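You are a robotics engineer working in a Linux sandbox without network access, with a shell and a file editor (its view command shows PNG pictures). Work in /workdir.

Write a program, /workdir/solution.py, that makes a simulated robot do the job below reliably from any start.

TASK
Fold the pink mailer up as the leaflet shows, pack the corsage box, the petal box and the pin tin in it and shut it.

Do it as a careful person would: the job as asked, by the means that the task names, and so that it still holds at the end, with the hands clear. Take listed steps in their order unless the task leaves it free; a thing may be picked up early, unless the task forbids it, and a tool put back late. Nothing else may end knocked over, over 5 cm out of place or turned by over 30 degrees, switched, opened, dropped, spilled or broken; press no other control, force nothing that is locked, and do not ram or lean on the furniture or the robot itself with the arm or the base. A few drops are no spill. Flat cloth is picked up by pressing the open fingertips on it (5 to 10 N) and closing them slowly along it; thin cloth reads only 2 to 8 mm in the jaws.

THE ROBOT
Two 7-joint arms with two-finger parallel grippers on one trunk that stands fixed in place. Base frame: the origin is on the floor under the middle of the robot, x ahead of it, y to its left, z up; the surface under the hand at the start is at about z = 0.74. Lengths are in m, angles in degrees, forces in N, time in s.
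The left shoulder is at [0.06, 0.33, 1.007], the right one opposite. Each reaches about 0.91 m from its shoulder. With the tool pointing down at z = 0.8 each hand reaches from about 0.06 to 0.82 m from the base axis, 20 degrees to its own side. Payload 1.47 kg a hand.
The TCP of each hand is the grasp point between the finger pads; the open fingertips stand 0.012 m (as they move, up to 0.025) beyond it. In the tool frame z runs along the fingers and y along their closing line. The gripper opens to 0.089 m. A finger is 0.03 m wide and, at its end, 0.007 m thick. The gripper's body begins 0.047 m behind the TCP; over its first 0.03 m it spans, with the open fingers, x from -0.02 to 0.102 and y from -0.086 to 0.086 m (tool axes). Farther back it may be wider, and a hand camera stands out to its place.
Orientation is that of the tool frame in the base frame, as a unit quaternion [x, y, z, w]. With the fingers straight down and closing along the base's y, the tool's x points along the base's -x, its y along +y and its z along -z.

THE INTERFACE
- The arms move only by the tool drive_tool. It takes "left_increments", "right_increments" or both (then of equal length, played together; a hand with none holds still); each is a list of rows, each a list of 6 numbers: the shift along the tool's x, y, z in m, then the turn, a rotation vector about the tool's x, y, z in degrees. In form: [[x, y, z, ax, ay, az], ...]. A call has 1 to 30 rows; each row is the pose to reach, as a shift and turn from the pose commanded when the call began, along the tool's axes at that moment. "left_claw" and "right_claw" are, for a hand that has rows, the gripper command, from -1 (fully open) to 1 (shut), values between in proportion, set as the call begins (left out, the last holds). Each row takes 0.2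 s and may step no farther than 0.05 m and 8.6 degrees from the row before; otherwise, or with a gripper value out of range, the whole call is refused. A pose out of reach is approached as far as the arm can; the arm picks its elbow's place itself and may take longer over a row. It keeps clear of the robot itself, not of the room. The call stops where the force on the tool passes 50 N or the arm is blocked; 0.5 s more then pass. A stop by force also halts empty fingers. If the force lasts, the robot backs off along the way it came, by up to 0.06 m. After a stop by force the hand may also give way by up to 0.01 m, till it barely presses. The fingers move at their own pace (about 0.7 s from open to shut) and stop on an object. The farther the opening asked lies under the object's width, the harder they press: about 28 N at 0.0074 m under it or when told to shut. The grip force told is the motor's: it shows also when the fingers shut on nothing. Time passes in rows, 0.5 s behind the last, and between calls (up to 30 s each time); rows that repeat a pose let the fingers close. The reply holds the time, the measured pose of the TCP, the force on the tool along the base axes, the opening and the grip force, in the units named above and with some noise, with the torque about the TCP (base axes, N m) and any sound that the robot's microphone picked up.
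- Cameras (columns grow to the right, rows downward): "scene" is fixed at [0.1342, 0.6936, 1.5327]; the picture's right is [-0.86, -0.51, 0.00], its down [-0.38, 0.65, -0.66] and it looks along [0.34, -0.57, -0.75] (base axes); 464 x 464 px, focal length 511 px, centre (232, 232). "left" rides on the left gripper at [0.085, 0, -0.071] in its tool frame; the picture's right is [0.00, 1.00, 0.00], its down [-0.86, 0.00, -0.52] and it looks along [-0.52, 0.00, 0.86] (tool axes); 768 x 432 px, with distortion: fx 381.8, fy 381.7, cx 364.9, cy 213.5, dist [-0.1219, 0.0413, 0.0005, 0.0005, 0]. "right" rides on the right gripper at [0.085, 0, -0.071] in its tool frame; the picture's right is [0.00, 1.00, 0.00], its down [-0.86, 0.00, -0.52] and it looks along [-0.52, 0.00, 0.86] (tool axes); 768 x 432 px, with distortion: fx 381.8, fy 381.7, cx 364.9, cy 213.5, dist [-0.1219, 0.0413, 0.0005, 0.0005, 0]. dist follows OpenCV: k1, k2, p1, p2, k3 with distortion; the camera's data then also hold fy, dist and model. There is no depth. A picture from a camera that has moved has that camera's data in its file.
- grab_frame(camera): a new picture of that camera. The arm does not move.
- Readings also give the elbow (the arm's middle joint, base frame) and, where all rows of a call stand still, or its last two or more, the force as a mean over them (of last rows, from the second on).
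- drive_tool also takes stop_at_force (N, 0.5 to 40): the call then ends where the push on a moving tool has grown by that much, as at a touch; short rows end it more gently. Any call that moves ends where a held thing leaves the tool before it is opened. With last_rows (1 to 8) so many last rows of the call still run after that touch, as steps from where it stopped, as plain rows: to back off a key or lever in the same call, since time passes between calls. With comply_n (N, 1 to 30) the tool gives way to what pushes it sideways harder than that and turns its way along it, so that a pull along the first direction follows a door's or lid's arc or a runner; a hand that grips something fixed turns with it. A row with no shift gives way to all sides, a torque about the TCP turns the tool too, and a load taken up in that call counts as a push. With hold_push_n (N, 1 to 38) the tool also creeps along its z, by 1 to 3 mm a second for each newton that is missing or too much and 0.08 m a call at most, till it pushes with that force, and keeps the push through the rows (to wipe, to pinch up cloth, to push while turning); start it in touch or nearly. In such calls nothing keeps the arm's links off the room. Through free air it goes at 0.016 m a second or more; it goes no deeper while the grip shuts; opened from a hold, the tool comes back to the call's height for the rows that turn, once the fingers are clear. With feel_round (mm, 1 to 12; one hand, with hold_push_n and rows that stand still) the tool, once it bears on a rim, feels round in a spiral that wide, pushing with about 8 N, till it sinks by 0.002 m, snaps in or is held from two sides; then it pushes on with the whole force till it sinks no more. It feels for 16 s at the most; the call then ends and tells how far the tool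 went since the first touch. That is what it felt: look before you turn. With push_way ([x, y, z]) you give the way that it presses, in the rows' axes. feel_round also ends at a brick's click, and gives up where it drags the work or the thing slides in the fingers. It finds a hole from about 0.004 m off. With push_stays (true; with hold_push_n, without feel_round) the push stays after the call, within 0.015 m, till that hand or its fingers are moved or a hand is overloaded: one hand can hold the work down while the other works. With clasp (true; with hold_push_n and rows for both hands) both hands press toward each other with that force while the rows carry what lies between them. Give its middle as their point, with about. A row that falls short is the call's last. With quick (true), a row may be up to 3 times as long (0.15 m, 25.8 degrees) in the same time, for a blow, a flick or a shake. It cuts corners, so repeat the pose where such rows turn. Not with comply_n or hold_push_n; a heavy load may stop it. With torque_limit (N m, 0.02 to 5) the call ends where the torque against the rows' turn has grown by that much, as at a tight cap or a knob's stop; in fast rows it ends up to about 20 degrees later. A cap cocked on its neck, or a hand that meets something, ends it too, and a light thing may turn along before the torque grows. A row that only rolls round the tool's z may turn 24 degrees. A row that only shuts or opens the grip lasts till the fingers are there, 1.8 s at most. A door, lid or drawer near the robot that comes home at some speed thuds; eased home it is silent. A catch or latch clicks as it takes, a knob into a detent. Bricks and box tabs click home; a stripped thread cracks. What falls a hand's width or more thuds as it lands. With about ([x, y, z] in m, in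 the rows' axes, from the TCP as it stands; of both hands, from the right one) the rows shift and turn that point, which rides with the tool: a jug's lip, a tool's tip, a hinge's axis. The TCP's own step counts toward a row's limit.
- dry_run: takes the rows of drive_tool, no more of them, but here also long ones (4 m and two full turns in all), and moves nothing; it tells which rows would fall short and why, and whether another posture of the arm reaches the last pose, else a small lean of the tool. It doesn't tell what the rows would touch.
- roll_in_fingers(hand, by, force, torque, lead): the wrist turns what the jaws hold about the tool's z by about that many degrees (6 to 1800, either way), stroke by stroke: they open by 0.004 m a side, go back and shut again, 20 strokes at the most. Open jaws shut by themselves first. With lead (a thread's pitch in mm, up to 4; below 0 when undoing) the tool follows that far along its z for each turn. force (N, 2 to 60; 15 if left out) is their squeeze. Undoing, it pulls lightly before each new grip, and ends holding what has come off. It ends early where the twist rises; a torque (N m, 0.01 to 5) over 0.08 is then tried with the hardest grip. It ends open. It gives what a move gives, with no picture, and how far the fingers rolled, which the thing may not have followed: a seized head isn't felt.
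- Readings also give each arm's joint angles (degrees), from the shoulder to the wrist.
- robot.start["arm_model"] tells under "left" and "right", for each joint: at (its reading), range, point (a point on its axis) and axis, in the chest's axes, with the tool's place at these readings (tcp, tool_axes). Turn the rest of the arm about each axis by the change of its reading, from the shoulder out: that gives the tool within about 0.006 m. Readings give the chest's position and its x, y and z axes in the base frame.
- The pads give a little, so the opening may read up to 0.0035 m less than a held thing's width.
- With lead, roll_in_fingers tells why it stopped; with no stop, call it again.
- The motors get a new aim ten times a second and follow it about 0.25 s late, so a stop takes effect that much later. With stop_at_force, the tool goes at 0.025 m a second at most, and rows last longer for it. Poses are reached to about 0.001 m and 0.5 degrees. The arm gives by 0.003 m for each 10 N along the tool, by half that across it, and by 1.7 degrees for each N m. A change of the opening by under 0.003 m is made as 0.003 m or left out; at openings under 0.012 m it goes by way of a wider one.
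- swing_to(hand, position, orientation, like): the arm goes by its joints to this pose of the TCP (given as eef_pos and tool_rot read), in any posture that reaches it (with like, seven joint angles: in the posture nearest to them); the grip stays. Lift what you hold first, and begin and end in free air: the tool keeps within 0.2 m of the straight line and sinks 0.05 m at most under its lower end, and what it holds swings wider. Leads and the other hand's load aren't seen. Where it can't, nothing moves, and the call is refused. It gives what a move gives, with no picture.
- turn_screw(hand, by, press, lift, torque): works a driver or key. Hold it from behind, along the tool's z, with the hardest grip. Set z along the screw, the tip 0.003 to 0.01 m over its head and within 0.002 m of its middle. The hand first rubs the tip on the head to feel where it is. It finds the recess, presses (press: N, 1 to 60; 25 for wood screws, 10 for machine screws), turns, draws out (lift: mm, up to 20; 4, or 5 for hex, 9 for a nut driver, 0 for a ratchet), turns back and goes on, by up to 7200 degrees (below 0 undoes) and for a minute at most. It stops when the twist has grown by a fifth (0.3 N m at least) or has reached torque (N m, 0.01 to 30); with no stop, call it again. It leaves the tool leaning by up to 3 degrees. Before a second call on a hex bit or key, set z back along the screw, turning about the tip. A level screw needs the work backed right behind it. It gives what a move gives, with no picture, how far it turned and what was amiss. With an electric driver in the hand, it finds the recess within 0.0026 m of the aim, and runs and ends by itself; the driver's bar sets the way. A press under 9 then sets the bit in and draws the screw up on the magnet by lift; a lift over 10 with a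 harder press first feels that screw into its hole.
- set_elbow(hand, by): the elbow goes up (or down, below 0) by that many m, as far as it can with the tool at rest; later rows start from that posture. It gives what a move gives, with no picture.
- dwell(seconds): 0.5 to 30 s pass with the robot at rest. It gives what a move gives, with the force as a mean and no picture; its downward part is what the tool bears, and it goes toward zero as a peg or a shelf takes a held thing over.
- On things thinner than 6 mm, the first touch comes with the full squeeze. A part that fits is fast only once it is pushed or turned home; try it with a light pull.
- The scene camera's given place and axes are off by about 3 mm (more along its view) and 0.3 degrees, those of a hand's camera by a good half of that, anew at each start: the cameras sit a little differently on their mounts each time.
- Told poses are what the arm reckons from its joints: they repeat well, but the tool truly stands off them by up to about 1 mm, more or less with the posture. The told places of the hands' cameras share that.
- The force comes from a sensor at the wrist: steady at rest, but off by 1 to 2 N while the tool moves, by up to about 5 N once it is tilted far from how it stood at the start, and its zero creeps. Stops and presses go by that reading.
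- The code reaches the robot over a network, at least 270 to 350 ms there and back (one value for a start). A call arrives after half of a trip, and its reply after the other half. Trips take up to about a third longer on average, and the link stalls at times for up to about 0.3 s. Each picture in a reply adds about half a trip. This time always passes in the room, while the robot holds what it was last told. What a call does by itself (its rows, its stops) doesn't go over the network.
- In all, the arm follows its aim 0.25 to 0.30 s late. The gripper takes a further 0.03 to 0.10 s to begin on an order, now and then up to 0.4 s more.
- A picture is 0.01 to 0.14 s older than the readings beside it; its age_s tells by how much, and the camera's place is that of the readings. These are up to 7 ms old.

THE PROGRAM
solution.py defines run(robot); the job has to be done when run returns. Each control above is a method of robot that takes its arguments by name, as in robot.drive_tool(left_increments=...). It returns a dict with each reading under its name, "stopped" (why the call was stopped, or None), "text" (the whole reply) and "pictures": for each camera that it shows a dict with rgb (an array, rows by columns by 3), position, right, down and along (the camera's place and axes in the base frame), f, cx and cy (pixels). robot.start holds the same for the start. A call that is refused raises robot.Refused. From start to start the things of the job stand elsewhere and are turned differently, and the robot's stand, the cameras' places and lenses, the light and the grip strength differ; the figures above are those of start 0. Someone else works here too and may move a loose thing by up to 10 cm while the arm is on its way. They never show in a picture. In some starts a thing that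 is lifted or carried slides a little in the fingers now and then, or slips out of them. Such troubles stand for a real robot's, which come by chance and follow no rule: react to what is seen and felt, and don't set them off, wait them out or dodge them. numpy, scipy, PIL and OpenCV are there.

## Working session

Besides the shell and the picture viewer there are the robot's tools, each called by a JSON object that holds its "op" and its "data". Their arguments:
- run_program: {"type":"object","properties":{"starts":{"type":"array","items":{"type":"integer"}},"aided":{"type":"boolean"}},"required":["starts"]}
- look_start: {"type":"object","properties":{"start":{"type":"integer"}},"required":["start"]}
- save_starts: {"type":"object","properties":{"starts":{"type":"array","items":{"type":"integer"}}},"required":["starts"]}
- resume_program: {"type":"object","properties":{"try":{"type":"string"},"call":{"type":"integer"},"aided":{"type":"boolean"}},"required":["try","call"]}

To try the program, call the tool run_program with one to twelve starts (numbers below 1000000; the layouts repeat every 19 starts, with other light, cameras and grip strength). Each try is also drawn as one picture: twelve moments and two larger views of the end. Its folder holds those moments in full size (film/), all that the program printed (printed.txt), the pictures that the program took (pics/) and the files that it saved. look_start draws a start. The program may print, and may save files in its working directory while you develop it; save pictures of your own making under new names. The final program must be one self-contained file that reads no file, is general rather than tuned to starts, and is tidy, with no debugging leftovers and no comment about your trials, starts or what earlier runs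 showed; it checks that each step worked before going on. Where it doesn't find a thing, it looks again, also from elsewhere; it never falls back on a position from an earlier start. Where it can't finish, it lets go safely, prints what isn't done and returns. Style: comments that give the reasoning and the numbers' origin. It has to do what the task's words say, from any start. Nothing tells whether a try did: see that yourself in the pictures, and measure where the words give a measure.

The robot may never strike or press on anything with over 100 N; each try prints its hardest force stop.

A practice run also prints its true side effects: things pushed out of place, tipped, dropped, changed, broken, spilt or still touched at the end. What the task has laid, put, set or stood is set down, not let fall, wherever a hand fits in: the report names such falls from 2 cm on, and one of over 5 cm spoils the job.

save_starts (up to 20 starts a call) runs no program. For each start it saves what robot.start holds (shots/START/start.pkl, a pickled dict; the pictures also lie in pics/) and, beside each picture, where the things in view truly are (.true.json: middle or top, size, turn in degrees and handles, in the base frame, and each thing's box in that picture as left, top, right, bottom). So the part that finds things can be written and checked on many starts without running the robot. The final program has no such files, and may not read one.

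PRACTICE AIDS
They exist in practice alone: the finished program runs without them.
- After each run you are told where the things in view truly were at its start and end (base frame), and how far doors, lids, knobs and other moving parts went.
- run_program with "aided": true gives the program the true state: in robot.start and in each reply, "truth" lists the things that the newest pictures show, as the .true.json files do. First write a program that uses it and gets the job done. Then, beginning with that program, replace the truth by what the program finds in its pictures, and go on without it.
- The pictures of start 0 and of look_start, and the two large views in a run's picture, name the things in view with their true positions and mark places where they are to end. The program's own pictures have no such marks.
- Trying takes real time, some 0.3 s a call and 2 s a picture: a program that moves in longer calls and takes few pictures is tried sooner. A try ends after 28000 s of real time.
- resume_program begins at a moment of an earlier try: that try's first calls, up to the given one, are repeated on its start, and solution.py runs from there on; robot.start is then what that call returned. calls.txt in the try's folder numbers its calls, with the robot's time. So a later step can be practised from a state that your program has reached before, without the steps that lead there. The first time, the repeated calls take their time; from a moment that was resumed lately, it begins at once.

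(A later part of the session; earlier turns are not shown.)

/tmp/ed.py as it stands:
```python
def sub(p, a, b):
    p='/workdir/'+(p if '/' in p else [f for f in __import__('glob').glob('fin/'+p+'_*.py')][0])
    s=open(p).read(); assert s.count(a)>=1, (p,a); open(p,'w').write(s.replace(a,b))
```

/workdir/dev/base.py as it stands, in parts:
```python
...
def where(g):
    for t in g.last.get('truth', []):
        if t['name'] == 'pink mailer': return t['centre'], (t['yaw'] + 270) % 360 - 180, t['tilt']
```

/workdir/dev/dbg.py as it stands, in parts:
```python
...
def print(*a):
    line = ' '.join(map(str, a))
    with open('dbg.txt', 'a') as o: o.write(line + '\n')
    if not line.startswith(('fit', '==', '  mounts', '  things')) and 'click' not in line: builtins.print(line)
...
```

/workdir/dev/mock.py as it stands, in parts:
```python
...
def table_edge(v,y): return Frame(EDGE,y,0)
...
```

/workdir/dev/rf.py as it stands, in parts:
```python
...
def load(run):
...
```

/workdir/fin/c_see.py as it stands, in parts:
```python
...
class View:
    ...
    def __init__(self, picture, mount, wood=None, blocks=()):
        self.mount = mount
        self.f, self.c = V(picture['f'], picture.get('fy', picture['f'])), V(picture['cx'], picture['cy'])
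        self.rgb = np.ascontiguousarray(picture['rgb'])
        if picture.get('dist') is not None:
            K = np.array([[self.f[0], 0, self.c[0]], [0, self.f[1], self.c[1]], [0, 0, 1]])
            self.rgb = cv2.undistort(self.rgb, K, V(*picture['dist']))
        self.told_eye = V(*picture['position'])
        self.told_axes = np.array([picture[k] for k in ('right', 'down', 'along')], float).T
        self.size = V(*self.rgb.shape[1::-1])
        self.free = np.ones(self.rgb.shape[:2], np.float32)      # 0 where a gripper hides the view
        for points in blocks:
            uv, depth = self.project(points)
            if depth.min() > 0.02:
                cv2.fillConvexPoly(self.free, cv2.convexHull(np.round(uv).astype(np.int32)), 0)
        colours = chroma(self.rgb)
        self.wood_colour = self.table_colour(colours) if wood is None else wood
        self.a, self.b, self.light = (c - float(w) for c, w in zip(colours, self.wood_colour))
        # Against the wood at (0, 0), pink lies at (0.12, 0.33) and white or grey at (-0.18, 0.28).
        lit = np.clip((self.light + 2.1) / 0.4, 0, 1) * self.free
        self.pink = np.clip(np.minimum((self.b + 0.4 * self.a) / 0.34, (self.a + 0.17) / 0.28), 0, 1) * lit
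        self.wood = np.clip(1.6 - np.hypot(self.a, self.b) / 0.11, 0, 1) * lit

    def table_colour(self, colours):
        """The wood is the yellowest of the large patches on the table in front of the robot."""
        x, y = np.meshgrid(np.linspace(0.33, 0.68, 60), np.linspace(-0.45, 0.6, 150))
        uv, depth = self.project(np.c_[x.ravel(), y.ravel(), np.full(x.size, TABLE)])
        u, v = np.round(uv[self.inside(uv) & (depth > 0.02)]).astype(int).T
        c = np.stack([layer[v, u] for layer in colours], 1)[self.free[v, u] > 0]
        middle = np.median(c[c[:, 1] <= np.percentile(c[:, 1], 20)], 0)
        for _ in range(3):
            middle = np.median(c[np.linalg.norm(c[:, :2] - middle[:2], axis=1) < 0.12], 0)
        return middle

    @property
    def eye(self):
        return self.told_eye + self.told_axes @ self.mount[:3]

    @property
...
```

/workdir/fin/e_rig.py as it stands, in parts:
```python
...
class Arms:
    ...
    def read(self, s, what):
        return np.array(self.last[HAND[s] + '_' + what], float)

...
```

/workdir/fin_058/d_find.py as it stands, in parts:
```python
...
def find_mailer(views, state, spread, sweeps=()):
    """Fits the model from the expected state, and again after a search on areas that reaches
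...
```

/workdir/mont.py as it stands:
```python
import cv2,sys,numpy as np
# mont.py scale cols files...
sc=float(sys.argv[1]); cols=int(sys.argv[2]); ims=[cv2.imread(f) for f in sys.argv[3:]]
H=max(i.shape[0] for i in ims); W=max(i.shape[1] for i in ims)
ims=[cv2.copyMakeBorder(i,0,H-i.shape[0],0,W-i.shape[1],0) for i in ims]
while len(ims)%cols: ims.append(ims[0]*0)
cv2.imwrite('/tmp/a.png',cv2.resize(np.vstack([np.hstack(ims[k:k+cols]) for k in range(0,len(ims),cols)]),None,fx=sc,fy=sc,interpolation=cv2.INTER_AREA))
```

{"op": "run_program", "data": {"starts": [23,9,10,14], "aided": true}}

```text
start 23: the program ran to its end; ended at 773 s after 377 calls; force stops 0; side effects: none; picture: runs/062_start23/film.png
truly, at the start (base frame, m): pink mailer middle [0.585, 0.284, 0.741], turned -40.0 degrees; corsage box middle [0.614, -0.275, 0.756], turned -147.0 degrees; pink mailer inside top [0.588, 0.287, 0.743], turned -40.0 degrees; petal box middle [0.567, -0.204, 0.755], turned -147.0 degrees; pin tin middle [0.521, -0.132, 0.754], turned -147.0 degrees; pink mailer left front ear middle [0.428, 0.295, 0.741], turned to -0.0 degrees (shut 90.0, open 0.0); pink mailer front wall middle [0.525, 0.213, 0.741], turned to 0.0 degrees (shut 90.0, open 0.0); pink mailer left outer wall middle [0.481, 0.371, 0.741], turned to 0.0 degrees (shut 90.0, open 0.0); order board middle [0.567, -0.204, 0.743], turned -147.0 degrees; pink mailer left wall top middle [0.455, 0.393, 0.741], turned to 0.0 degrees (shut 90.0, open 0.0); pink mailer left inner wall middle [0.428, 0.415, 0.741], turned to 0.0 degrees (shut 90.0, open 0.0); pink mailer right front ear middle [0.624, 0.132, 0.741], turned to -0.0 degrees (shut 90.0, open 0.0); pink mailer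 left back ear middle [0.546, 0.436, 0.741], turned to 0.0 degrees (shut 90.0, open 0.0); pink mailer back wall middle [0.645, 0.355, 0.741], turned to -0.0 degrees (shut 90.0, open 0.0); pink mailer right outer wall middle [0.688, 0.197, 0.741], turned to 0.0 degrees (shut 90.0, open 0.0); pink mailer right wall top middle [0.715, 0.175, 0.741], turned to 0.0 degrees (shut 90.0, open 0.0)
truly, at the end (base frame, m): pink mailer left wall top middle [0.439, 0.313, 0.804], turned to 93.5 degrees (shut 90.0, open 0.0); pink mailer left outer wall middle [0.438, 0.317, 0.773], turned to 89.6 degrees (shut 90.0, open 0.0); pink mailer left lid wing middle [0.44, 0.306, 0.779], turned to 89.0 degrees (shut 90.0, open 0.0); pink mailer left inner wall middle [0.439, 0.31, 0.773], turned to 85.8 degrees (shut 90.0, open 0.0); pink mailer lid middle [0.448, 0.214, 0.802], turned to 91.5 degrees (shut 90.0, open 0.0); pink mailer right wall top middle [0.456, 0.114, 0.804], turned to 92.7 degrees (shut 90.0, open 0.0); pink mailer back wall middle [0.508, 0.219, 0.773], turned to 90.7 degrees (shut 90.0, open 0.0); pink mailer right outer wall middle [0.456, 0.111, 0.773], turned to 89.6 degrees (shut 90.0, open 0.0); pink mailer tuck flap middle [0.389, 0.209, 0.772], turned to 88.1 degrees (shut 90.0, open 0.0); pink mailer front wall middle [0.386, 0.208, 0.773], turned to 89.7 degrees (shut 90.0, open 0.0); pink mailer right inner wall middle [0.456, 0.118, 0.773], turned to 86.7 degrees (shut 90.0, open 0.0); pink mailer right lid wing middle [0.456, 0.127, 0.779], turned to 103.1 degrees (shut 90.0, open 0.0); order board middle [0.567, -0.204, 0.743], turned -147.0 degrees
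truly, parts that move: pink mailer left front ear turns from 90 (shut) to 0 (open) degrees: -0 at the start, -78.9 to 161.6 on the way, 89.5 at the end; pink mailer front wall turns from 90 (shut) to 0 (open) degrees: 0 at the start, -0.2 to 161.7 on the way, 89.7 at the end; pink mailer left outer wall turns from 90 (shut) to 0 (open) degrees: 0 at the start, 0 to 90.4 on the way, 89.6 at the end; pink mailer left wall top turns from 90 (shut) to 0 (open) degrees: 0 at the start, -0.1 to 98.9 on the way, 93.5 at the end; pink mailer left inner wall turns from 90 (shut) to 0 (open) degrees: 0 at the start, -0.5 to 107.2 on the way, 85.8 at the end; pink mailer right front ear turns from 90 (shut) to 0 (open) degrees: -0 at the start, -78.9 to 164.4 on the way, 89.5 at the end; pink mailer left back ear turns from 90 (shut) to 0 (open) degrees: 0 at the start, -78.8 to 158.6 on the way, 89.6 at the end; pink mailer back wall turns from 90 (shut) to 0 (open) degrees: -0 at the start, -0.1 to 163.2 on the way, 90.7 at the end
  #83 fold_back: left hand out of reach, approached as far as the arm can: row 1 (row 1: the arm is stretched; short by 0.028 m
folding the back wall: out of reach, approached as far as the arm can: row 1 (row 1: the arm is stretched; short by 0.028 m and 0.0 degrees); looking again
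  #85 clear: heard: thud
  #87 clear: left hand out of reach, approached as far as the arm can: row 1 (row 1: the arm is stretched; short by 0.011 m
  #88 clear: left hand out of reach, approached as far as the arm can: row 1 (row 1: the arm is stretched; short by 0.01 m 
  #89 clear: left hand out of reach, approached as far as the arm can: row 1 (row 1: the arm is stretched; short by 0.01 m 
  #90 clear: left hand out of reach, approached as far as the arm can: row 1 (row 1: the arm is stretched; short by 0.009 m
The mailer is folded, packed and shut.

start 9: the program ran to its end; ended at 695 s after 338 calls; force stops 0; side effects: none; picture: runs/062_start9/film.png
truly, at the start (base frame, m): pink mailer middle [0.525, 0.245, 0.741], turned -57.0 degrees; corsage box middle [0.56, -0.264, 0.756], turned -139.0 degrees; pink mailer inside top [0.528, 0.247, 0.743], turned -57.0 degrees; petal box middle [0.504, -0.2, 0.755], turned -139.0 degrees; pin tin middle [0.449, -0.136, 0.754], turned -139.0 degrees; order board middle [0.504, -0.2, 0.743], turned -139.0 degrees; pink mailer front wall middle [0.447, 0.195, 0.741], turned to 0.0 degrees (shut 90.0, open 0.0); pink mailer left front ear middle [0.378, 0.302, 0.741], turned to -0.0 degrees (shut 90.0, open 0.0); pink mailer left outer wall middle [0.451, 0.358, 0.741], turned to 0.0 degrees (shut 90.0, open 0.0); pink mailer right front ear middle [0.518, 0.088, 0.741], turned to -0.0 degrees (shut 90.0, open 0.0); pink mailer left wall top middle [0.432, 0.387, 0.741], turned to 0.0 degrees (shut 90.0, open 0.0); pink mailer right outer wall middle [0.599, 0.132, 0.741], turned to 0.0 degrees (shut 90.0, open 0.0); pink mailer left inner wall middle [0.413, 0.416, 0.741], turned to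 0.0 degrees (shut 90.0, open 0.0); pink mailer back wall middle [0.603, 0.296, 0.741], turned to -0.0 degrees (shut 90.0, open 0.0); pink mailer left back ear middle [0.532, 0.402, 0.741], turned to 0.0 degrees (shut 90.0, open 0.0); pink mailer right wall top middle [0.618, 0.103, 0.741], turned to 0.0 degrees (shut 90.0, open 0.0)
truly, at the end (base frame, m): pink mailer left wall top middle [0.434, 0.31, 0.804], turned to 92.5 degrees (shut 90.0, open 0.0); pink mailer left outer wall middle [0.434, 0.313, 0.773], turned to 89.6 degrees (shut 90.0, open 0.0); pink mailer left inner wall middle [0.434, 0.306, 0.773], turned to 86.8 degrees (shut 90.0, open 0.0); pink mailer lid middle [0.442, 0.21, 0.802], turned to 91.5 degrees (shut 90.0, open 0.0); pink mailer right wall top middle [0.448, 0.11, 0.805], turned to 88.2 degrees (shut 90.0, open 0.0); pink mailer back wall middle [0.502, 0.214, 0.773], turned to 90.7 degrees (shut 90.0, open 0.0); pink mailer tuck flap middle [0.382, 0.206, 0.772], turned to 88.1 degrees (shut 90.0, open 0.0); pink mailer front wall middle [0.379, 0.206, 0.773], turned to 89.7 degrees (shut 90.0, open 0.0); pink mailer right outer wall middle [0.448, 0.107, 0.773], turned to 89.6 degrees (shut 90.0, open 0.0); pink mailer right inner wall middle [0.448, 0.114, 0.774], turned to 91.1 degrees (shut 90.0, open 0.0); pink mailer right lid wing middle [0.448, 0.124, 0.779], turned to 103.1 degrees (shut 90.0, open 0.0); order board middle [0.504, -0.2, 0.743], turned -139.0 degrees
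truly, parts that move: pink mailer front wall turns from 90 (shut) to 0 (open) degrees: 0 at the start, 0 to 160.8 on the way, 89.7 at the end; pink mailer left front ear turns from 90 (shut) to 0 (open) degrees: -0 at the start, -76.7 to 163.3 on the way, 89.5 at the end; pink mailer left outer wall turns from 90 (shut) to 0 (open) degrees: 0 at the start, 0 to 90.4 on the way, 89.6 at the end; pink mailer right front ear turns from 90 (shut) to 0 (open) degrees: -0 at the start, -76.7 to 163.4 on the way, 89.5 at the end; pink mailer left wall top turns from 90 (shut) to 0 (open) degrees: 0 at the start, 0 to 98.9 on the way, 92.5 at the end; pink mailer right outer wall turns from 90 (shut) to 0 (open) degrees: 0 at the start, -0.2 to 90.4 on the way, 89.6 at the end; pink mailer left inner wall turns from 90 (shut) to 0 (open) degrees: 0 at the start, 0 to 110 on the way, 86.8 at the end; pink mailer back wall turns from 90 (shut) to 0 (open) degrees: -0 at the start, -0.1 to 163 on the way, 90.7 at the end
The mailer is folded, packed and shut.

start 10: the program ran to its end; ended at 711 s after 362 calls; force stops 0; side effects: none; picture: runs/062_start10/film.png
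truly, at the start (base frame, m): pink mailer middle [0.427, 0.19, 0.741], turned -58.0 degrees; corsage box middle [0.413, -0.169, 0.756], turned 106.0 degrees; pink mailer inside top [0.43, 0.192, 0.743], turned -58.0 degrees; petal box middle [0.495, -0.146, 0.755], turned 106.0 degrees; pin tin middle [0.576, -0.123, 0.754], turned 106.0 degrees; order board middle [0.495, -0.146, 0.743], turned 106.0 degrees; pink mailer right front ear middle [0.416, 0.033, 0.741], turned to -0.0 degrees (shut 90.0, open 0.0); pink mailer front wall middle [0.348, 0.141, 0.741], turned to 0.0 degrees (shut 90.0, open 0.0); pink mailer back wall middle [0.506, 0.239, 0.741], turned to -0.0 degrees (shut 90.0, open 0.0); pink mailer right inner wall middle [0.534, 0.016, 0.741], turned to 0.0 degrees (shut 90.0, open 0.0); pink mailer left outer wall middle [0.356, 0.304, 0.741], turned to 0.0 degrees (shut 90.0, open 0.0); pink mailer right wall top middle [0.516, 0.045, 0.741], turned to 0.0 degrees (shut 90.0, open 0.0); pink mailer left front ear middle [0.282, 0.25, 0.741], turned to -0.0 degrees (shut 90.0, open 0.0); pink mailer left back ear middle [0.438, 0.346, 0.741], turned to 0.0 degrees (shut 90.0, open 0.0); pink mailer left wall top middle [0.337, 0.334, 0.741], turned to 0.0 degrees (shut 90.0, open 0.0); pink mailer right outer wall middle [0.498, 0.075, 0.741], turned to 0.0 degrees (shut 90.0, open 0.0)
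truly, at the end (base frame, m): pink mailer middle [0.442, 0.206, 0.741], turned -85.0 degrees; pink mailer left wall top middle [0.433, 0.306, 0.804], turned to 92.2 degrees (shut 90.0, open 0.0); pink mailer left outer wall middle [0.432, 0.309, 0.773], turned to 89.6 degrees (shut 90.0, open 0.0); pink mailer left lid wing middle [0.434, 0.298, 0.779], turned to 89.0 degrees (shut 90.0, open 0.0); pink mailer left inner wall middle [0.433, 0.302, 0.773], turned to 87.2 degrees (shut 90.0, open 0.0); pink mailer lid middle [0.442, 0.206, 0.802], turned to 91.5 degrees (shut 90.0, open 0.0); pink mailer right wall top middle [0.451, 0.107, 0.804], turned to 92.1 degrees (shut 90.0, open 0.0); pink mailer back wall middle [0.502, 0.212, 0.773], turned to 90.7 degrees (shut 90.0, open 0.0); pink mailer right outer wall middle [0.451, 0.103, 0.773], turned to 89.6 degrees (shut 90.0, open 0.0); pink mailer tuck flap middle [0.383, 0.201, 0.772], turned to 88.1 degrees (shut 90.0, open 0.0); pink mailer front wall middle [0.38, 0.201, 0.773], turned to 89.7 degrees (shut 90.0, open 0.0); pink mailer right inner wall middle [0.45, 0.11, 0.773], turned to 87.3 degrees (shut 90.0, open 0.0); pink mailer right lid wing middle [0.45, 0.12, 0.779], turned to 103.2 degrees (shut 90.0, open 0.0); order board middle [0.495, -0.146, 0.743], turned 106.0 degrees
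truly, parts that move: pink mailer right front ear turns from 90 (shut) to 0 (open) degrees: -0 at the start, -76.2 to 164.6 on the way, 89.5 at the end; pink mailer front wall turns from 90 (shut) to 0 (open) degrees: 0 at the start, 0 to 160.6 on the way, 89.7 at the end; pink mailer back wall turns from 90 (shut) to 0 (open) degrees: -0 at the start, -0.1 to 163.1 on the way, 90.7 at the end; pink mailer right inner wall turns from 90 (shut) to 0 (open) degrees: 0 at the start, 0 to 109.5 on the way, 87.3 at the end; pink mailer left outer wall turns from 90 (shut) to 0 (open) degrees: 0 at the start, 0 to 90.4 on the way, 89.6 at the end; pink mailer right wall top turns from 90 (shut) to 0 (open) degrees: 0 at the start, 0 to 98.9 on the way, 92.1 at the end; pink mailer left front ear turns from 90 (shut) to 0 (open) degrees: -0 at the start, -76.2 to 161 on the way, 89.5 at the end; pink mailer left back ear turns from 90 (shut) to 0 (open) degrees: 0 at the start, -78.8 to 162.7 on the way, 89.5 at the end
locking the left wall: the mailer is not seen as expected; looking again
The mailer is folded, packed and shut.

start 14: the program ran to its end; ended at 43 s after 35 calls; force stops 0; side effects: none; picture: runs/062_start14/film.png
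truly, at the start (base frame, m): pink mailer middle [0.524, 0.228, 0.741], turned -78.0 degrees; corsage box middle [0.531, -0.099, 0.756], turned -46.0 degrees; pink mailer inside top [0.528, 0.229, 0.743], turned -78.0 degrees; petal box middle [0.47, -0.159, 0.755], turned -46.0 degrees; pin tin middle [0.409, -0.218, 0.754], turned -46.0 degrees; pink mailer back wall middle [0.615, 0.248, 0.741], turned to -0.0 degrees (shut 90.0, open 0.0); pink mailer left back ear middle [0.587, 0.372, 0.741], turned to 0.0 degrees (shut 90.0, open 0.0); pink mailer left outer wall middle [0.495, 0.36, 0.741], turned to 0.0 degrees (shut 90.0, open 0.0); pink mailer lid middle [0.704, 0.267, 0.741], turned to -0.0 degrees (shut 90.0, open 0.0); pink mailer front wall middle [0.434, 0.208, 0.741], turned to 0.0 degrees (shut 90.0, open 0.0); pink mailer right back ear middle [0.641, 0.123, 0.741], turned to 0.0 degrees (shut 90.0, open 0.0); order board middle [0.47, -0.159, 0.743], turned -46.0 degrees; pink mailer left wall top middle [0.488, 0.394, 0.741], turned to 0.0 degrees (shut 90.0, open 0.0); pink mailer right outer wall middle [0.553, 0.096, 0.741], turned to 0.0 degrees (shut 90.0, open 0.0); pink mailer left lid wing middle [0.681, 0.38, 0.741], turned to 0.0 degrees (shut 90.0, open 0.0); pink mailer left front ear middle [0.407, 0.333, 0.741], turned to -0.0 degrees (shut 90.0, open 0.0)
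truly, at the end (base frame, m): pink mailer middle [0.524, 0.228, 0.741], turned -78.0 degrees; corsage box middle [0.531, -0.099, 0.756], turned -46.0 degrees; pink mailer inside top [0.528, 0.229, 0.743], turned -78.0 degrees; petal box middle [0.47, -0.159, 0.755], turned -46.0 degrees; pin tin middle [0.409, -0.218, 0.754], turned -46.0 degrees; pink mailer right inner wall middle [0.568, 0.028, 0.741], turned to 0.0 degrees (shut 90.0, open 0.0); pink mailer right wall top middle [0.56, 0.062, 0.741], turned to 0.0 degrees (shut 90.0, open 0.0); pink mailer right outer wall middle [0.553, 0.096, 0.741], turned to 0.0 degrees (shut 90.0, open 0.0); pink mailer right back ear middle [0.641, 0.123, 0.741], turned to 0.0 degrees (shut 90.0, open 0.0); pink mailer right front ear middle [0.462, 0.084, 0.741], turned to -0.0 degrees (shut 90.0, open 0.0); pink mailer back wall middle [0.615, 0.248, 0.741], turned to -0.0 degrees (shut 90.0, open 0.0); pink mailer left back ear middle [0.587, 0.372, 0.741], turned to 0.0 degrees (shut 90.0, open 0.0); pink mailer left lid wing middle [0.681, 0.38, 0.741], turned to 0.0 degrees (shut 90.0, open 0.0); pink mailer lid middle [0.704, 0.267, 0.741], turned to -0.0 degrees (shut 90.0, open 0.0); order board middle [0.47, -0.159, 0.743], turned -46.0 degrees; pink mailer right lid wing middle [0.73, 0.154, 0.741], turned to 0.0 degrees (shut 90.0, open 0.0)
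truly, parts that move: pink mailer back wall turns from 90 (shut) to 0 (open) degrees: -0 at the start, -0 to -0 on the way, -0 at the end; pink mailer left back ear turns from 90 (shut) to 0 (open) degrees: 0 at the start, 0 to 0 on the way, 0 at the end; pink mailer left outer wall turns from 90 (shut) to 0 (open) degrees: 0 at the start, 0 to 0 on the way, 0 at the end; pink mailer lid turns from 90 (shut) to 0 (open) degrees: -0 at the start, -0 to -0 on the way, -0 at the end; pink mailer front wall turns from 90 (shut) to 0 (open) degrees: 0 at the start, 0 to 0 on the way, 0 at the end; pink mailer right back ear turns from 90 (shut) to 0 (open) degrees: 0 at the start, 0 to 0 on the way, 0 at the end; pink mailer left wall top turns from 90 (shut) to 0 (open) degrees: 0 at the start, 0 to 0 on the way, 0 at the end; pink mailer right outer wall turns from 90 (shut) to 0 (open) degrees: 0 at the start, 0 to 0 on the way, 0 at the end
Stopped: the blank or the table's edge was not found. Not done: finding the things, folding the mailer, packing, shutting the mailer.
  #24 clear: right hand out of reach, approached as far as the arm can: row 4 (row 4: the arm is stretched; short by 0.012 
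  #25 clear: right hand out of reach, approached as far as the arm can: row 1 (row 1: the arm is stretched; short by 0.009 
  #26 clear: right hand out of reach, approached as far as the arm can: row 1 (row 1: the arm is stretched; short by 0.009 
  #27 clear: right hand out of reach, approached as far as the arm can: row 1 (row 1: the arm is stretched; short by 0.009 
  #28 clear: right hand out of reach, approached as far as the arm can: row 1 (row 1: the arm is stretched; short by 0.008 
  #29 clear: right hand out of reach, approached as far as the arm can: row 1 (row 1: the arm is stretched; short by 0.008 
  #30 clear: right hand out of reach, approached as far as the arm can: row 1 (row 1: the arm is stretched; short by 0.008 
  #31 clear: right hand out of reach, approached as far as the arm can: row 1 (row 1: the arm is stretched; short by 0.007 
  #32 clear: right hand out of reach, approached as far as the arm can: row 5 (row 5: the arm is stretched; short by 0.008 
  #33 clear: right hand out of reach, approached as far as the arm can: row 1 (row 1: the arm is stretched; short by 0.007 
  #34 clear: right hand out of reach, approached as far as the arm can: row 1 (row 1: the arm is stretched; short by 0.008 
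  #35 clear: right hand out of reach, approached as far as the arm can: row 1 (row 1: the arm is stretched; short by 0.007
```

```bash
cd /workdir && cat runs/062_start14/dbg.txt | head -8 | cut -c1-200; ls runs/062_start14/pics | grep png | tr '\n' ' '; sed -n 1,100p fin/d_find.py
```

```text
== survey #0 t=0
fit #8 q=0.60 n=202 err 1.8 -3.4 0.3
fit #14 q=0.45 n=163 err 1.7 -3.7 0.3
fit #20 q=0.60 n=270 err 2.0 -3.5 0.4
Stopped: the blank or the table's edge was not found. Not done: finding the things, folding the mailer, packing, shutting the mailer.
  #24 clear: right hand out of reach, approached as far as the arm can: row 4 (row 4: the arm is stretched; short by 0.012 
  #25 clear: right hand out of reach, approached as far as the arm can: row 1 (row 1: the arm is stretched; short by 0.009 
  #26 clear: right hand out of reach, approached as far as the arm can: row 1 (row 1: the arm is stretched; short by 0.009 
000_left.png 000_right.png 000_scene.png 004_scene.png 005_right.png 006_left.png 008_left.png 009_right.png 010_scene.png 011_right.png 012_left.png 014_left.png 015_right.png 016_scene.png 017_right.png 018_left.png 020_left.png 021_right.png 

# ---------------------------------------------------------------- finding things

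def sweep(low, high, *hinges):
    """For each hinge, the angles at which to try it."""
    return [[{name: angle} for angle in range(low, high, 4)] for name in hinges]


def find_mailer(views, state, spread, sweeps=()):
    """Fits the model from the expected state, and again after a search on areas that reaches
    much farther. The alternatives in each of the `sweeps` are then tried, so that a fold
    that failed is seen as it is. Returns state, errors, share that agrees, count."""
    layers = [shrunk(v.pink - 0.6 * v.wood - 0.25 * v.free, 4) for v in views]
    steps = {k: 0.04 if k in ('x', 'y') else 12 for k, d in spread.items() if k in ('x', 'y', 'psi') or d > 6}
    rough, _ = climb(lambda s: area_score(views, layers, faces(s), 4), state, steps, 3)
    fit = max((fit_edges(views, s, spread) for s in (state, rough)), key=lambda f: agreement(views, f[0]))
    state = fit[0]
    for changes in sweeps:
        best = max(({**state, **change} for change in changes), key=lambda s: agreement(views, s))
        if agreement(views, best) > agreement(views, state) + 2:      # two points may agree by chance
            state = best
    if state is not fit[0]:
        fit = max(fit, fit_edges(views, state, spread), key=lambda f: agreement(views, f[0]))
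    return fit


def search_mailer(views, state):
    """A rough place for the mailer, in its present shape, anywhere within reach."""
    layers = [shrunk(v.pink - 0.6 * v.wood - 0.25 * v.free, 8) for v in views]

    def score(s):
        return area_score(views, layers, faces(s), 8)

    grid = [{**state, 'x': x, 'y': y, 'psi': psi} for x in np.arange(0.3, 0.65, 0.08)
            for y in np.arange(-0.1, 0.45, 0.08) for psi in range(-90, 91, 30)]
    seeds = sorted(grid, key=score)[-6:]
    return max((climb(score, s, {'x': 0.03, 'y': 0.03, 'psi': 12}, 2) for s in seeds), key=lambda r: r[1])[0]


def table_edge(views, y):
    """The table's front edge near y as a Frame on it, from where the wood ends; None if unseen."""
    xs, ys = np.arange(0.14, 0.42, 0.001), y + np.arange(-0.3, 0.3, 0.005)
    X, Y = np.meshgrid(xs, ys)
    points = []
    for v in views:
        uv, depth = v.project(np.stack([X, Y, np.full(X.shape, TABLE)], -1))
        seen = v.inside(uv, 2) & (depth > 0.02) & (v.sample(v.free, uv) > 0.9)
        top = v.sample(v.wood * (v.light > -0.75).astype(np.float32), uv)
        rest = np.maximum(top, v.sample(v.pink * (v.light > -0.4).astype(np.float32), uv))
        for row_y, t, r, ok in zip(ys, top, rest, seen):
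            # wood for 8 mm behind the edge, neither wood nor card for 15 mm before it
            rises = [i for i in np.flatnonzero((t[1:] > 0.5) & (t[:-1] <= 0.5)) if 18 <= i < len(xs) - 10
                     and ok[i - 18:i + 10].all() and t[i + 2:i + 10].mean() > 0.7 and r[i - 17:i - 2].mean() < 0.25]
            if rises:
                i = rises[0]
                points.append((xs[i] + 0.001 * (0.5 - t[i]) / (t[i + 1] - t[i]), row_y - y))
    if len(points) < 25:
        return None
    x, dy = np.array(points).T
    line = V(0, np.median(x))
    for band in (0.02, 0.006, 0.003):
        near = abs(x - np.polyval(line, dy)) < band
        if near.sum() < 20:
            return None
        line = np.polyfit(dy[near], x[near], 1)
    return Frame(line[1], y, -math.degrees(math.atan(line[0])))


GROUND = TABLE + 0.0045    # things lie on the board (6 mm) or on the box's floor (3 mm)


class Item:
    """Something to pack: its size, its colour against the wood, and its place in the box."""

    def __init__(self, size, colour, y, lean, round_=False):
        (self.length, self.width, self.height), self.colour, self.y, self.lean = size, colour, y, lean
        self.round = round_
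        if round_:
            self.base = np.array([cs(a) * self.width / 2 for a in range(0, 360, 20)])
        else:
            self.base = np.array([(1, 1), (1, -1), (-1, -1), (-1, 1)]) * V(self.length, self.width) / 2

    def faces(self, state):
        xy = self.base @ spin((0, 0, 1), state['psi'])[:2, :2].T + (state['x'], state['y'])
        low, high = (np.c_[xy, np.full(len(xy), GROUND + z)] for z in (0, self.height))
        return [high] + [np.array([low[i - 1], low[i], high[i], high[i - 1]]) for i in range(len(xy))]

    def mask(self, view, free):
        """Its colour, with the print on it filled in."""
        found = self.colour(view.a * free, view.b * free, view.light).astype(np.uint8)
        found = cv2.morphologyEx(found, cv2.MORPH_OPEN, np.ones((2, 2), np.uint8))
        return cv2.morphologyEx(found, cv2.MORPH_CLOSE, np.ones((5, 5), np.uint8))


def is_white(a, b, light):
    return (a < -0.06) & (a + b > 0.02) & (light > -0.5)


def is_red(a, b, light):
```

```bash
cd /workdir && cat dev/rf.py | head -40; python mont.py 0.8 2 runs/062_start14/pics/008_left.png runs/062_start14/pics/009_right.png runs/062_start14/pics/020_left.png runs/062_start14/pics/021_right.png
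```

```text
"""replay the fits of a run"""
exec(open('/workdir/dev/tv.py').read())
def load(run):
    L = pickle.load(open(f'/workdir/runs/{run}/log.pkl', 'rb'))
    files = sorted(glob.glob(f'/workdir/runs/{run}/pics/*.png'), key=lambda f: int(f.split('/')[-1].split('_')[0]))
    own = [m for m in L['views'] if m['tag'][0]]
    path = {m['tag']: f for m, f in zip(own[::-1], files[::-1])}
    meta = {m['tag']: m for m in L['views']}
    def get(tag):
        m = meta[tag]; f = path.get(tag) or f'/workdir/runs/{run}/pics/000_{tag[1]}.png'
        assert f.endswith(tag[1] + '.png'), (f, tag)
        class P: pass
        blocks = []
        for tcp, R, w in m['hands']:
            p = P(); p.tcp, p.R = tcp, R; blocks += gripper_parts(p, w)
        v = view(f, m['wood'], m['mount'], blocks); v.path = f; return v
    L['get'] = get
    return L
def rnd(s): return {k: round(float(v), 3 if k in 'xy' else None) for k, v in s.items()}
```

View /tmp/a.png

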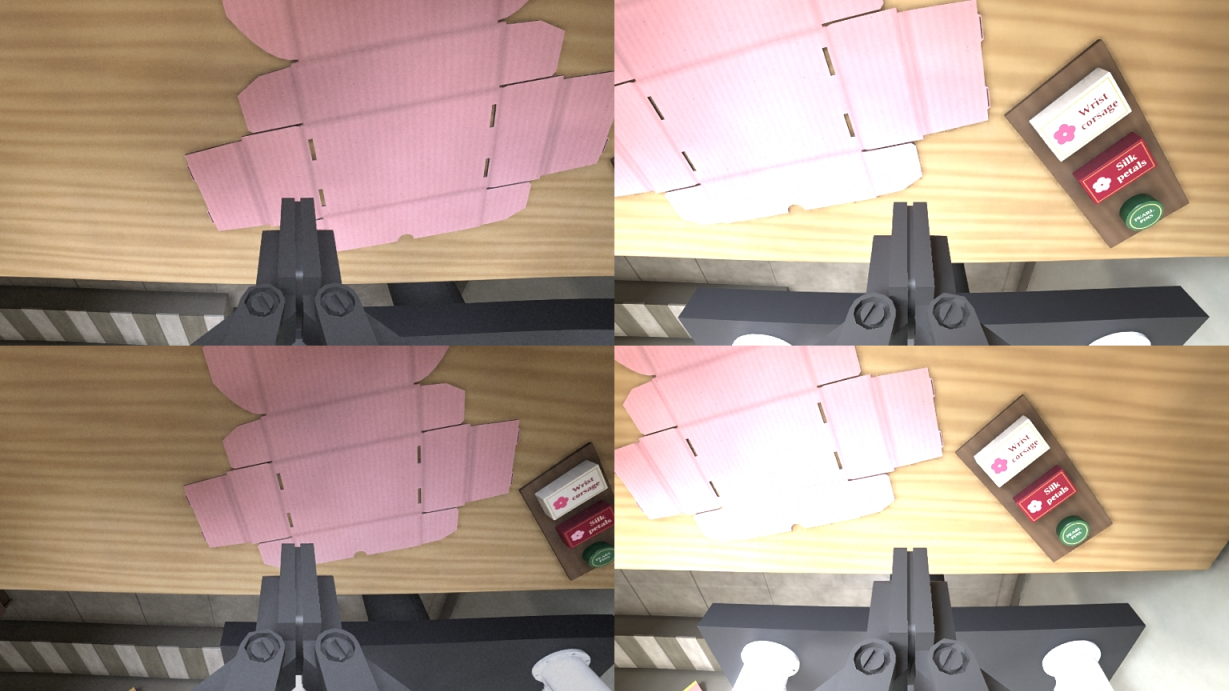

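```bash
cd /workdir && cat > /tmp/e1.py <<'E'
exec(open('/workdir/dev/rf.py').read())
L=load('062_start14')
for f in L['fits']:
    vs=[L['get'](t) for t in f['tags']]
    print(f['tags'],[ (lambda e: e and (round(e.o[0],4),round(e.psi,1)))(table_edge(x,0.2)) for x in (vs,vs[:1],vs[1:])],[np.round(v.wood_colour,2) for v in vs])
vs=[L['get'](t) for t in L['fits'][0]['tags']]
out=[np.hstack([v.pink,v.wood]) for v in vs]
cv2.imwrite('/tmp/a.png',cv2.resize((np.vstack(out)*255).astype(np.uint8),None,fx=0.7,fy=0.7))
v=vs[1]
for p in ((100,100),(250,200),(330,120),(420,60),(500,100),(480,250),(200,290),(60,280),(700,100),(650,330)): print(p,v.rgb[p[1]-2:p[1]+3,p[0]-2:p[0]+3].reshape(-1,3).mean(0).round())
import glob
print('clipped share (R,G,B>=250) of pink-ish calibrate pictures')
for r in sorted(glob.glob('/workdir/runs/05[689]_*')+glob.glob('/workdir/runs/062_*')):
    fs=sorted(glob.glob(r+'/pics/*.png'))
    o=r.split('/')[-1]
    for cam in ('left','right','scene'):
        f=[x for x in fs if x.endswith(cam+'.png')]; f=f[min(2,len(f)-1)]
        im=cv2.imread(f)[:250 if cam!='scene' else None,:,::-1]; o+=' | %s p50R %3d clip %s'%(cam[0],np.median(im[...,0]),np.round((im>=250).mean((0,1)),2))
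    print(o)
E
python /tmp/e1.py
```

```text
[(7, 'left'), (8, 'right')] [None, None, None] [array([ 0.2 , -0.33,  4.75], dtype=float32), array([ 0.21, -0.34,  5.13], dtype=float32)]
[(13, 'left'), (14, 'right')] [None, None, None] [array([ 0.2 , -0.33,  4.75], dtype=float32), array([ 0.21, -0.34,  5.13], dtype=float32)]
[(19, 'left'), (20, 'right')] [None, None, None] [array([ 0.2 , -0.33,  4.75], dtype=float32), array([ 0.21, -0.34,  5.13], dtype=float32)]
(100, 100) [255. 228. 244.]
(250, 200) [254. 243. 253.]
(330, 120) [254. 240. 254.]
(420, 60) [254. 225. 234.]
(500, 100) [227. 188. 137.]
(480, 250) [254. 227. 172.]
(200, 290) [255. 255. 208.]
(60, 280) [255. 255. 220.]
(700, 100) [209. 171. 121.]
(650, 330) [191. 172. 142.]
clipped share (R,G,B>=250) of pink-ish calibrate pictures
056_start7 | l p50R 163 clip [0. 0. 0.] | r p50R 203 clip [0.01 0.   0.  ] | s p50R 144 clip [0.1  0.09 0.08]
056_start8 | l p50R 176 clip [0. 0. 0.] | r p50R 194 clip [0.03 0.03 0.02] | s p50R 113 clip [0. 0. 0.]
058_start13 | l p50R 210 clip [0. 0. 0.] | r p50R 202 clip [0. 0. 0.] | s p50R 172 clip [0.21 0.08 0.08]
058_start17 | l p50R 247 clip [0.4 0.  0. ] | r p50R 239 clip [0.33 0.01 0.01] | s p50R 148 clip [0.07 0.03 0.03]
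058_start3 | l p50R 203 clip [0. 0. 0.] | r p50R 207 clip [0. 0. 0.] | s p50R 144 clip [0. 0. 0.]
058_start6 | l p50R 212 clip [0.01 0.   0.  ] | r p50R 211 clip [0.15 0.   0.  ] | s p50R 108 clip [0. 0. 0.]
059_start1 | l p50R 210 clip [0. 0. 0.] | r p50R 212 clip [0. 0. 0.] | s p50R 162 clip [0.05 0.06 0.08]
059_start2 | l p50R 181 clip [0. 0. 0.] | r p50R 171 clip [0. 0. 0.] | s p50R 112 clip [0. 0. 0.]
059_start4 | l p50R 218 clip [0. 0. 0.] | r p50R 175 clip [0.02 0.   0.  ] | s p50R 135 clip [0.02 0.03 0.04]
059_start5 | l p50R 241 clip [0.26 0.   0.  ] | r p50R 245 clip [0.44 0.03 0.02] | s p50R 136 clip [0. 0. 0.]
059_start6 | l p50R 205 clip [0. 0. 0.] | r p50R 211 clip [0.15 0.   0.  ] | s p50R 121 clip [0.01 0.01 0.01]
059_start8 | l p50R 177 clip [0. 0. 0.] | r p50R 196 clip [0.04 0.03 0.02] | s p50R 113 clip [0. 0. 0.]
062_start10 | l p50R 203 clip [0. 0. 0.] | r p50R 179 clip [0. 0. 0.] | s p50R 100 clip [0.16 0.16 0.16]
062_start14 | l p50R 184 clip [0. 0. 0.] | r p50R 254 clip [0.64 0.17 0.29] | s p50R 126 clip [0.1 0.1 0.1]
062_start23 | l p50R 215 clip [0. 0. 0.] | r p50R 195 clip [0.06 0.   0.  ] | s p50R 153 clip [0.07 0.07 0.07]
062_start9 | l p50R 198 clip [0. 0. 0.] | r p50R 180 clip [0. 0. 0.] | s p50R 118 clip [0.09 0.04 0.  ]
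```

View /tmp/a.png

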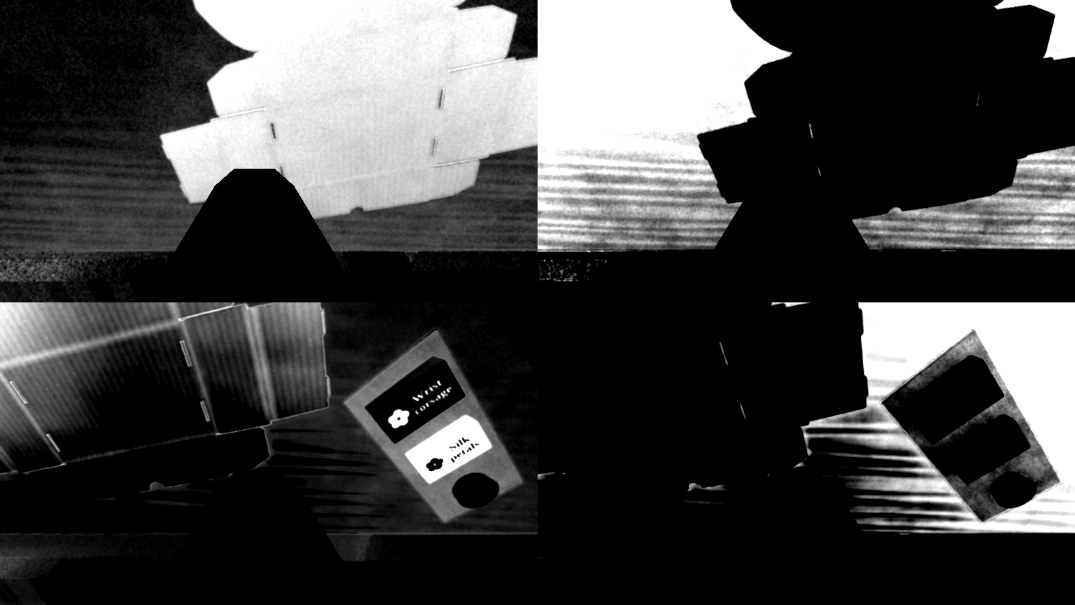

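```bash
cd /workdir && cp -r fin fin_062 && python - <<'E'
exec(open('/tmp/ed.py').read())
sub('c', '''        # Against the wood at (0, 0), pink lies at (0.12, 0.33) and white or grey at (-0.18, 0.28).
        lit = np.clip((self.light + 2.1) / 0.4, 0, 1) * self.free
        self.pink = np.clip(np.minimum((self.b + 0.4 * self.a) / 0.34, (self.a + 0.17) / 0.28), 0, 1) * lit
        self.wood = np.clip(1.6 - np.hypot(self.a, self.b) / 0.11, 0, 1) * lit
''', '''        lit = np.clip((self.light + 2.1) / 0.4, 0, 1) * self.free
        self.pink, self.wood = (np.clip(layer, 0, 1) * lit for layer in self.materials())

    def materials(self):
        """How pink and how wooden each pixel is. Against the wood at (0, 0), pink lies
        at (0.12, 0.33) and white or grey at (-0.18, 0.28)."""
        a, b = self.a, self.b
        pink = np.minimum((b + 0.4 * a) / 0.34, (a + 0.17) / 0.28)
        # The lamp's sheen on the wood adds white, and brightness with it.
        sheen = np.clip((0.28 * b - 0.18 * a) / 0.11, 0, np.clip(self.light + 0.1, 0, 0.5))
        wood = 1.6 - np.hypot(a + 0.18 * sheen, b - 0.28 * sheen) / 0.11
        # Where red is at the camera's limit, only b tells anything, and pink fades
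        # to white. Such a patch counts as pink if a part of it is still rosy.
        full = cv2.GaussianBlur(self.rgb[..., 0], (0, 0), 0.7) > 245
        n, patch = cv2.connectedComponents((full & (b > 0.25)).astype(np.uint8))
        rosy = np.bincount(patch[a > -0.09], minlength=n) > 0.04 * np.bincount(patch.ravel()) + 20
        faded = full & (cv2.dilate(((patch > 0) & rosy[patch]).astype(np.uint8), np.ones((5, 5))) > 0)
        return np.where(faded, np.maximum(pink, (b - 0.1) / 0.22), pink), np.where(full & (a < 0), (0.29 - b) / 0.08, wood)
''')
E
python /tmp/e1.py 2>&1 | head -3
```

```text
[(7, 'left'), (8, 'right')] [(np.float64(0.3141), -0.0), (np.float64(0.315), -0.1), (np.float64(0.3134), -0.2)] [array([ 0.2 , -0.33,  4.75], dtype=float32), array([ 0.21, -0.34,  5.13], dtype=float32)]
[(13, 'left'), (14, 'right')] [(np.float64(0.315), -0.3), (np.float64(0.3143), 0.0), (np.float64(0.3176), -0.9)] [array([ 0.2 , -0.33,  4.75], dtype=float32), array([ 0.21, -0.34,  5.13], dtype=float32)]
[(19, 'left'), (20, 'right')] [(np.float64(0.3187), -1.0), (np.float64(0.3149), 0.1), (np.float64(0.3222), -1.6)] [array([ 0.2 , -0.33,  4.75], dtype=float32), array([ 0.21, -0.34,  5.13], dtype=float32)]
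```

View /tmp/a.png

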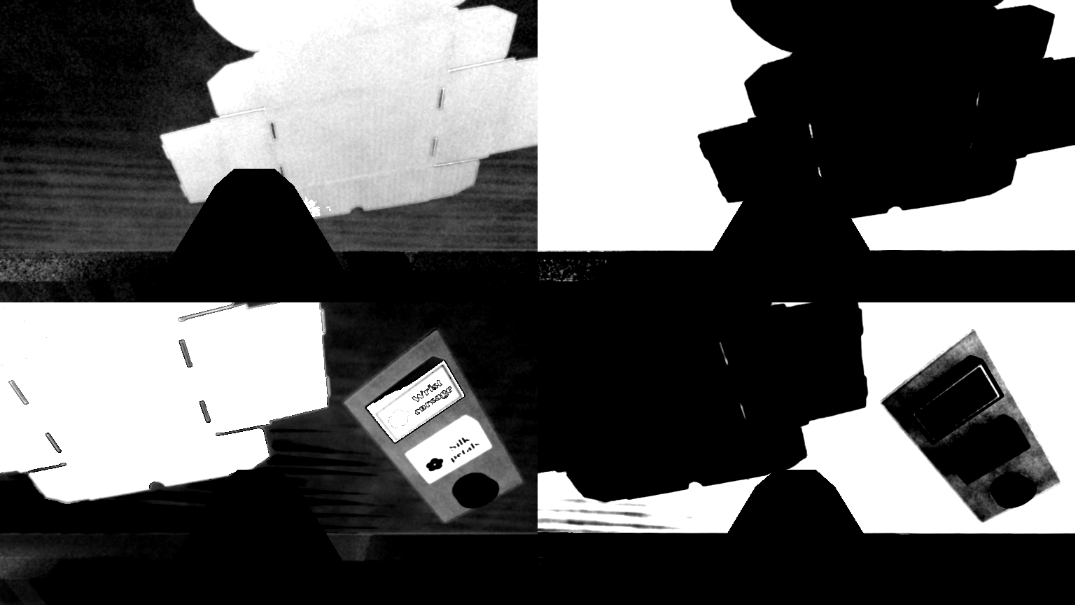

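```bash
cd /workdir && head -12 dev/tv.py; cat > /tmp/e2.py <<'E'
import sys
exec(open('/workdir/dev/rf.py').read())
for run in sys.argv[1:]:
    L=load(run); rows=[]
    for f in L['fits'][::1]:
        vs=[L['get'](t) for t in f['tags']]
        s,e,q,n=find_mailer(vs,f['state'],f['spread'],f['sweeps']); T=f['truth']; so,_,qo,no=f['fit']
        err=lambda s: 1000*math.hypot(s['x']-T['x'],s['y']-T['y']) if 'x' in T else 0
        rows.append((qo,q,err(so),err(s)))
    r=np.array(rows); vs=[L['get'](t) for t in L['fits'][0]['tags']]; e=table_edge(vs,0.2)
    print(run,len(r),'q old min/mean %.2f %.2f new %.2f %.2f | err old mean/max %.1f %.1f new %.1f %.1f'%(r[:,0].min(),r[:,0].mean(),r[:,1].min(),r[:,1].mean(),r[:,2].mean(),r[:,2].max(),r[:,3].mean(),r[:,3].max()),'edge',e and (round(float(e.o[0]),4),round(e.psi,1)), [l.strip()[-45:] for l in open(f'/workdir/runs/{run}/dbg.txt') if 'mounts' in l][:1],flush=True)
E
(python /tmp/e2.py 062_start14 059_start5 062_start10 > /tmp/o1 2>&1 &  python /tmp/e2.py 058_start17 059_start6  > /tmp/o2 2>&1; wait); cat /tmp/o1 /tmp/o2; grep -h "mounts" runs/0{59_start5,62_start10,58_start17,59_start6}/dbg.txt | sed 's/.*edge//'
```

```text
"""offline helpers on top of fin/"""
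import glob, json, time, pickle, sys
for f in sorted(glob.glob('/workdir/fin/[a-d]_*.py')): exec(compile(open(f).read(), f, 'exec'))
np.set_printoptions(precision=2, suppress=True, linewidth=200)
def pic(path):
    c = json.load(open(path.replace('.png', '.json'))); c['rgb'] = cv2.imread(path)[:, :, ::-1].copy(); return c
def view(path, wood=None, mount=None, blocks=()):
    p = pic(path); cam = path.split('_')[-1][:-4]
    return View(p, np.zeros(6) if mount is None else mount, wood, blocks)
def things(k):
    T = {}
    for cam in ('scene', 'left', 'right'): T.update({t['name']: t for t in json.load(open(f'/workdir/shots/{k}/pics/000_{cam}.true.json'))['things']})
062_start14 3 q old min/mean 0.45 0.55 new 0.86 0.90 | err old mean/max 4.0 4.1 new 3.4 3.5 edge (0.3141, -0.0) []
059_start5 30 q old min/mean 0.80 0.94 new 0.80 0.95 | err old mean/max 1.2 2.8 new 1.2 2.8 edge (0.2592, -0.3) ['95 0.2   ] 0.2 err [-0.0006, -0.0001, 0.6038]']
062_start10 33 q old min/mean 0.85 0.93 new 0.85 0.93 | err old mean/max 1.2 2.2 new 1.2 2.2 edge (0.26, 0.2) ['93 0.2   ] 0.2 err [-0.0013, -0.0004, 0.0041]']
058_start17 29 q old min/mean 0.73 0.87 new 0.78 0.93 | err old mean/max 1.5 3.5 new 1.5 3.5 edge (0.2588, -0.4) ['86 0.2   ] 0.2 err [-0.0013, -0.0004, 0.1338]']
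059_start6 30 q old min/mean 0.79 0.90 new 0.82 0.91 | err old mean/max 1.6 3.0 new 1.6 3.0 edge (0.2582, -0.3) ['96 0.2   ] -0.0 err [-0.0006, 0.0001, 0.5187]']
 [0.2595 0.2   ] 0.2 err [-0.0006, -0.0001, 0.6038]
 [0.2593 0.2   ] 0.2 err [-0.0013, -0.0004, 0.0041]
 [0.2586 0.2   ] 0.2 err [-0.0013, -0.0004, 0.1338]
 [0.2596 0.2   ] -0.0 err [-0.0006, 0.0001, 0.5187]
```

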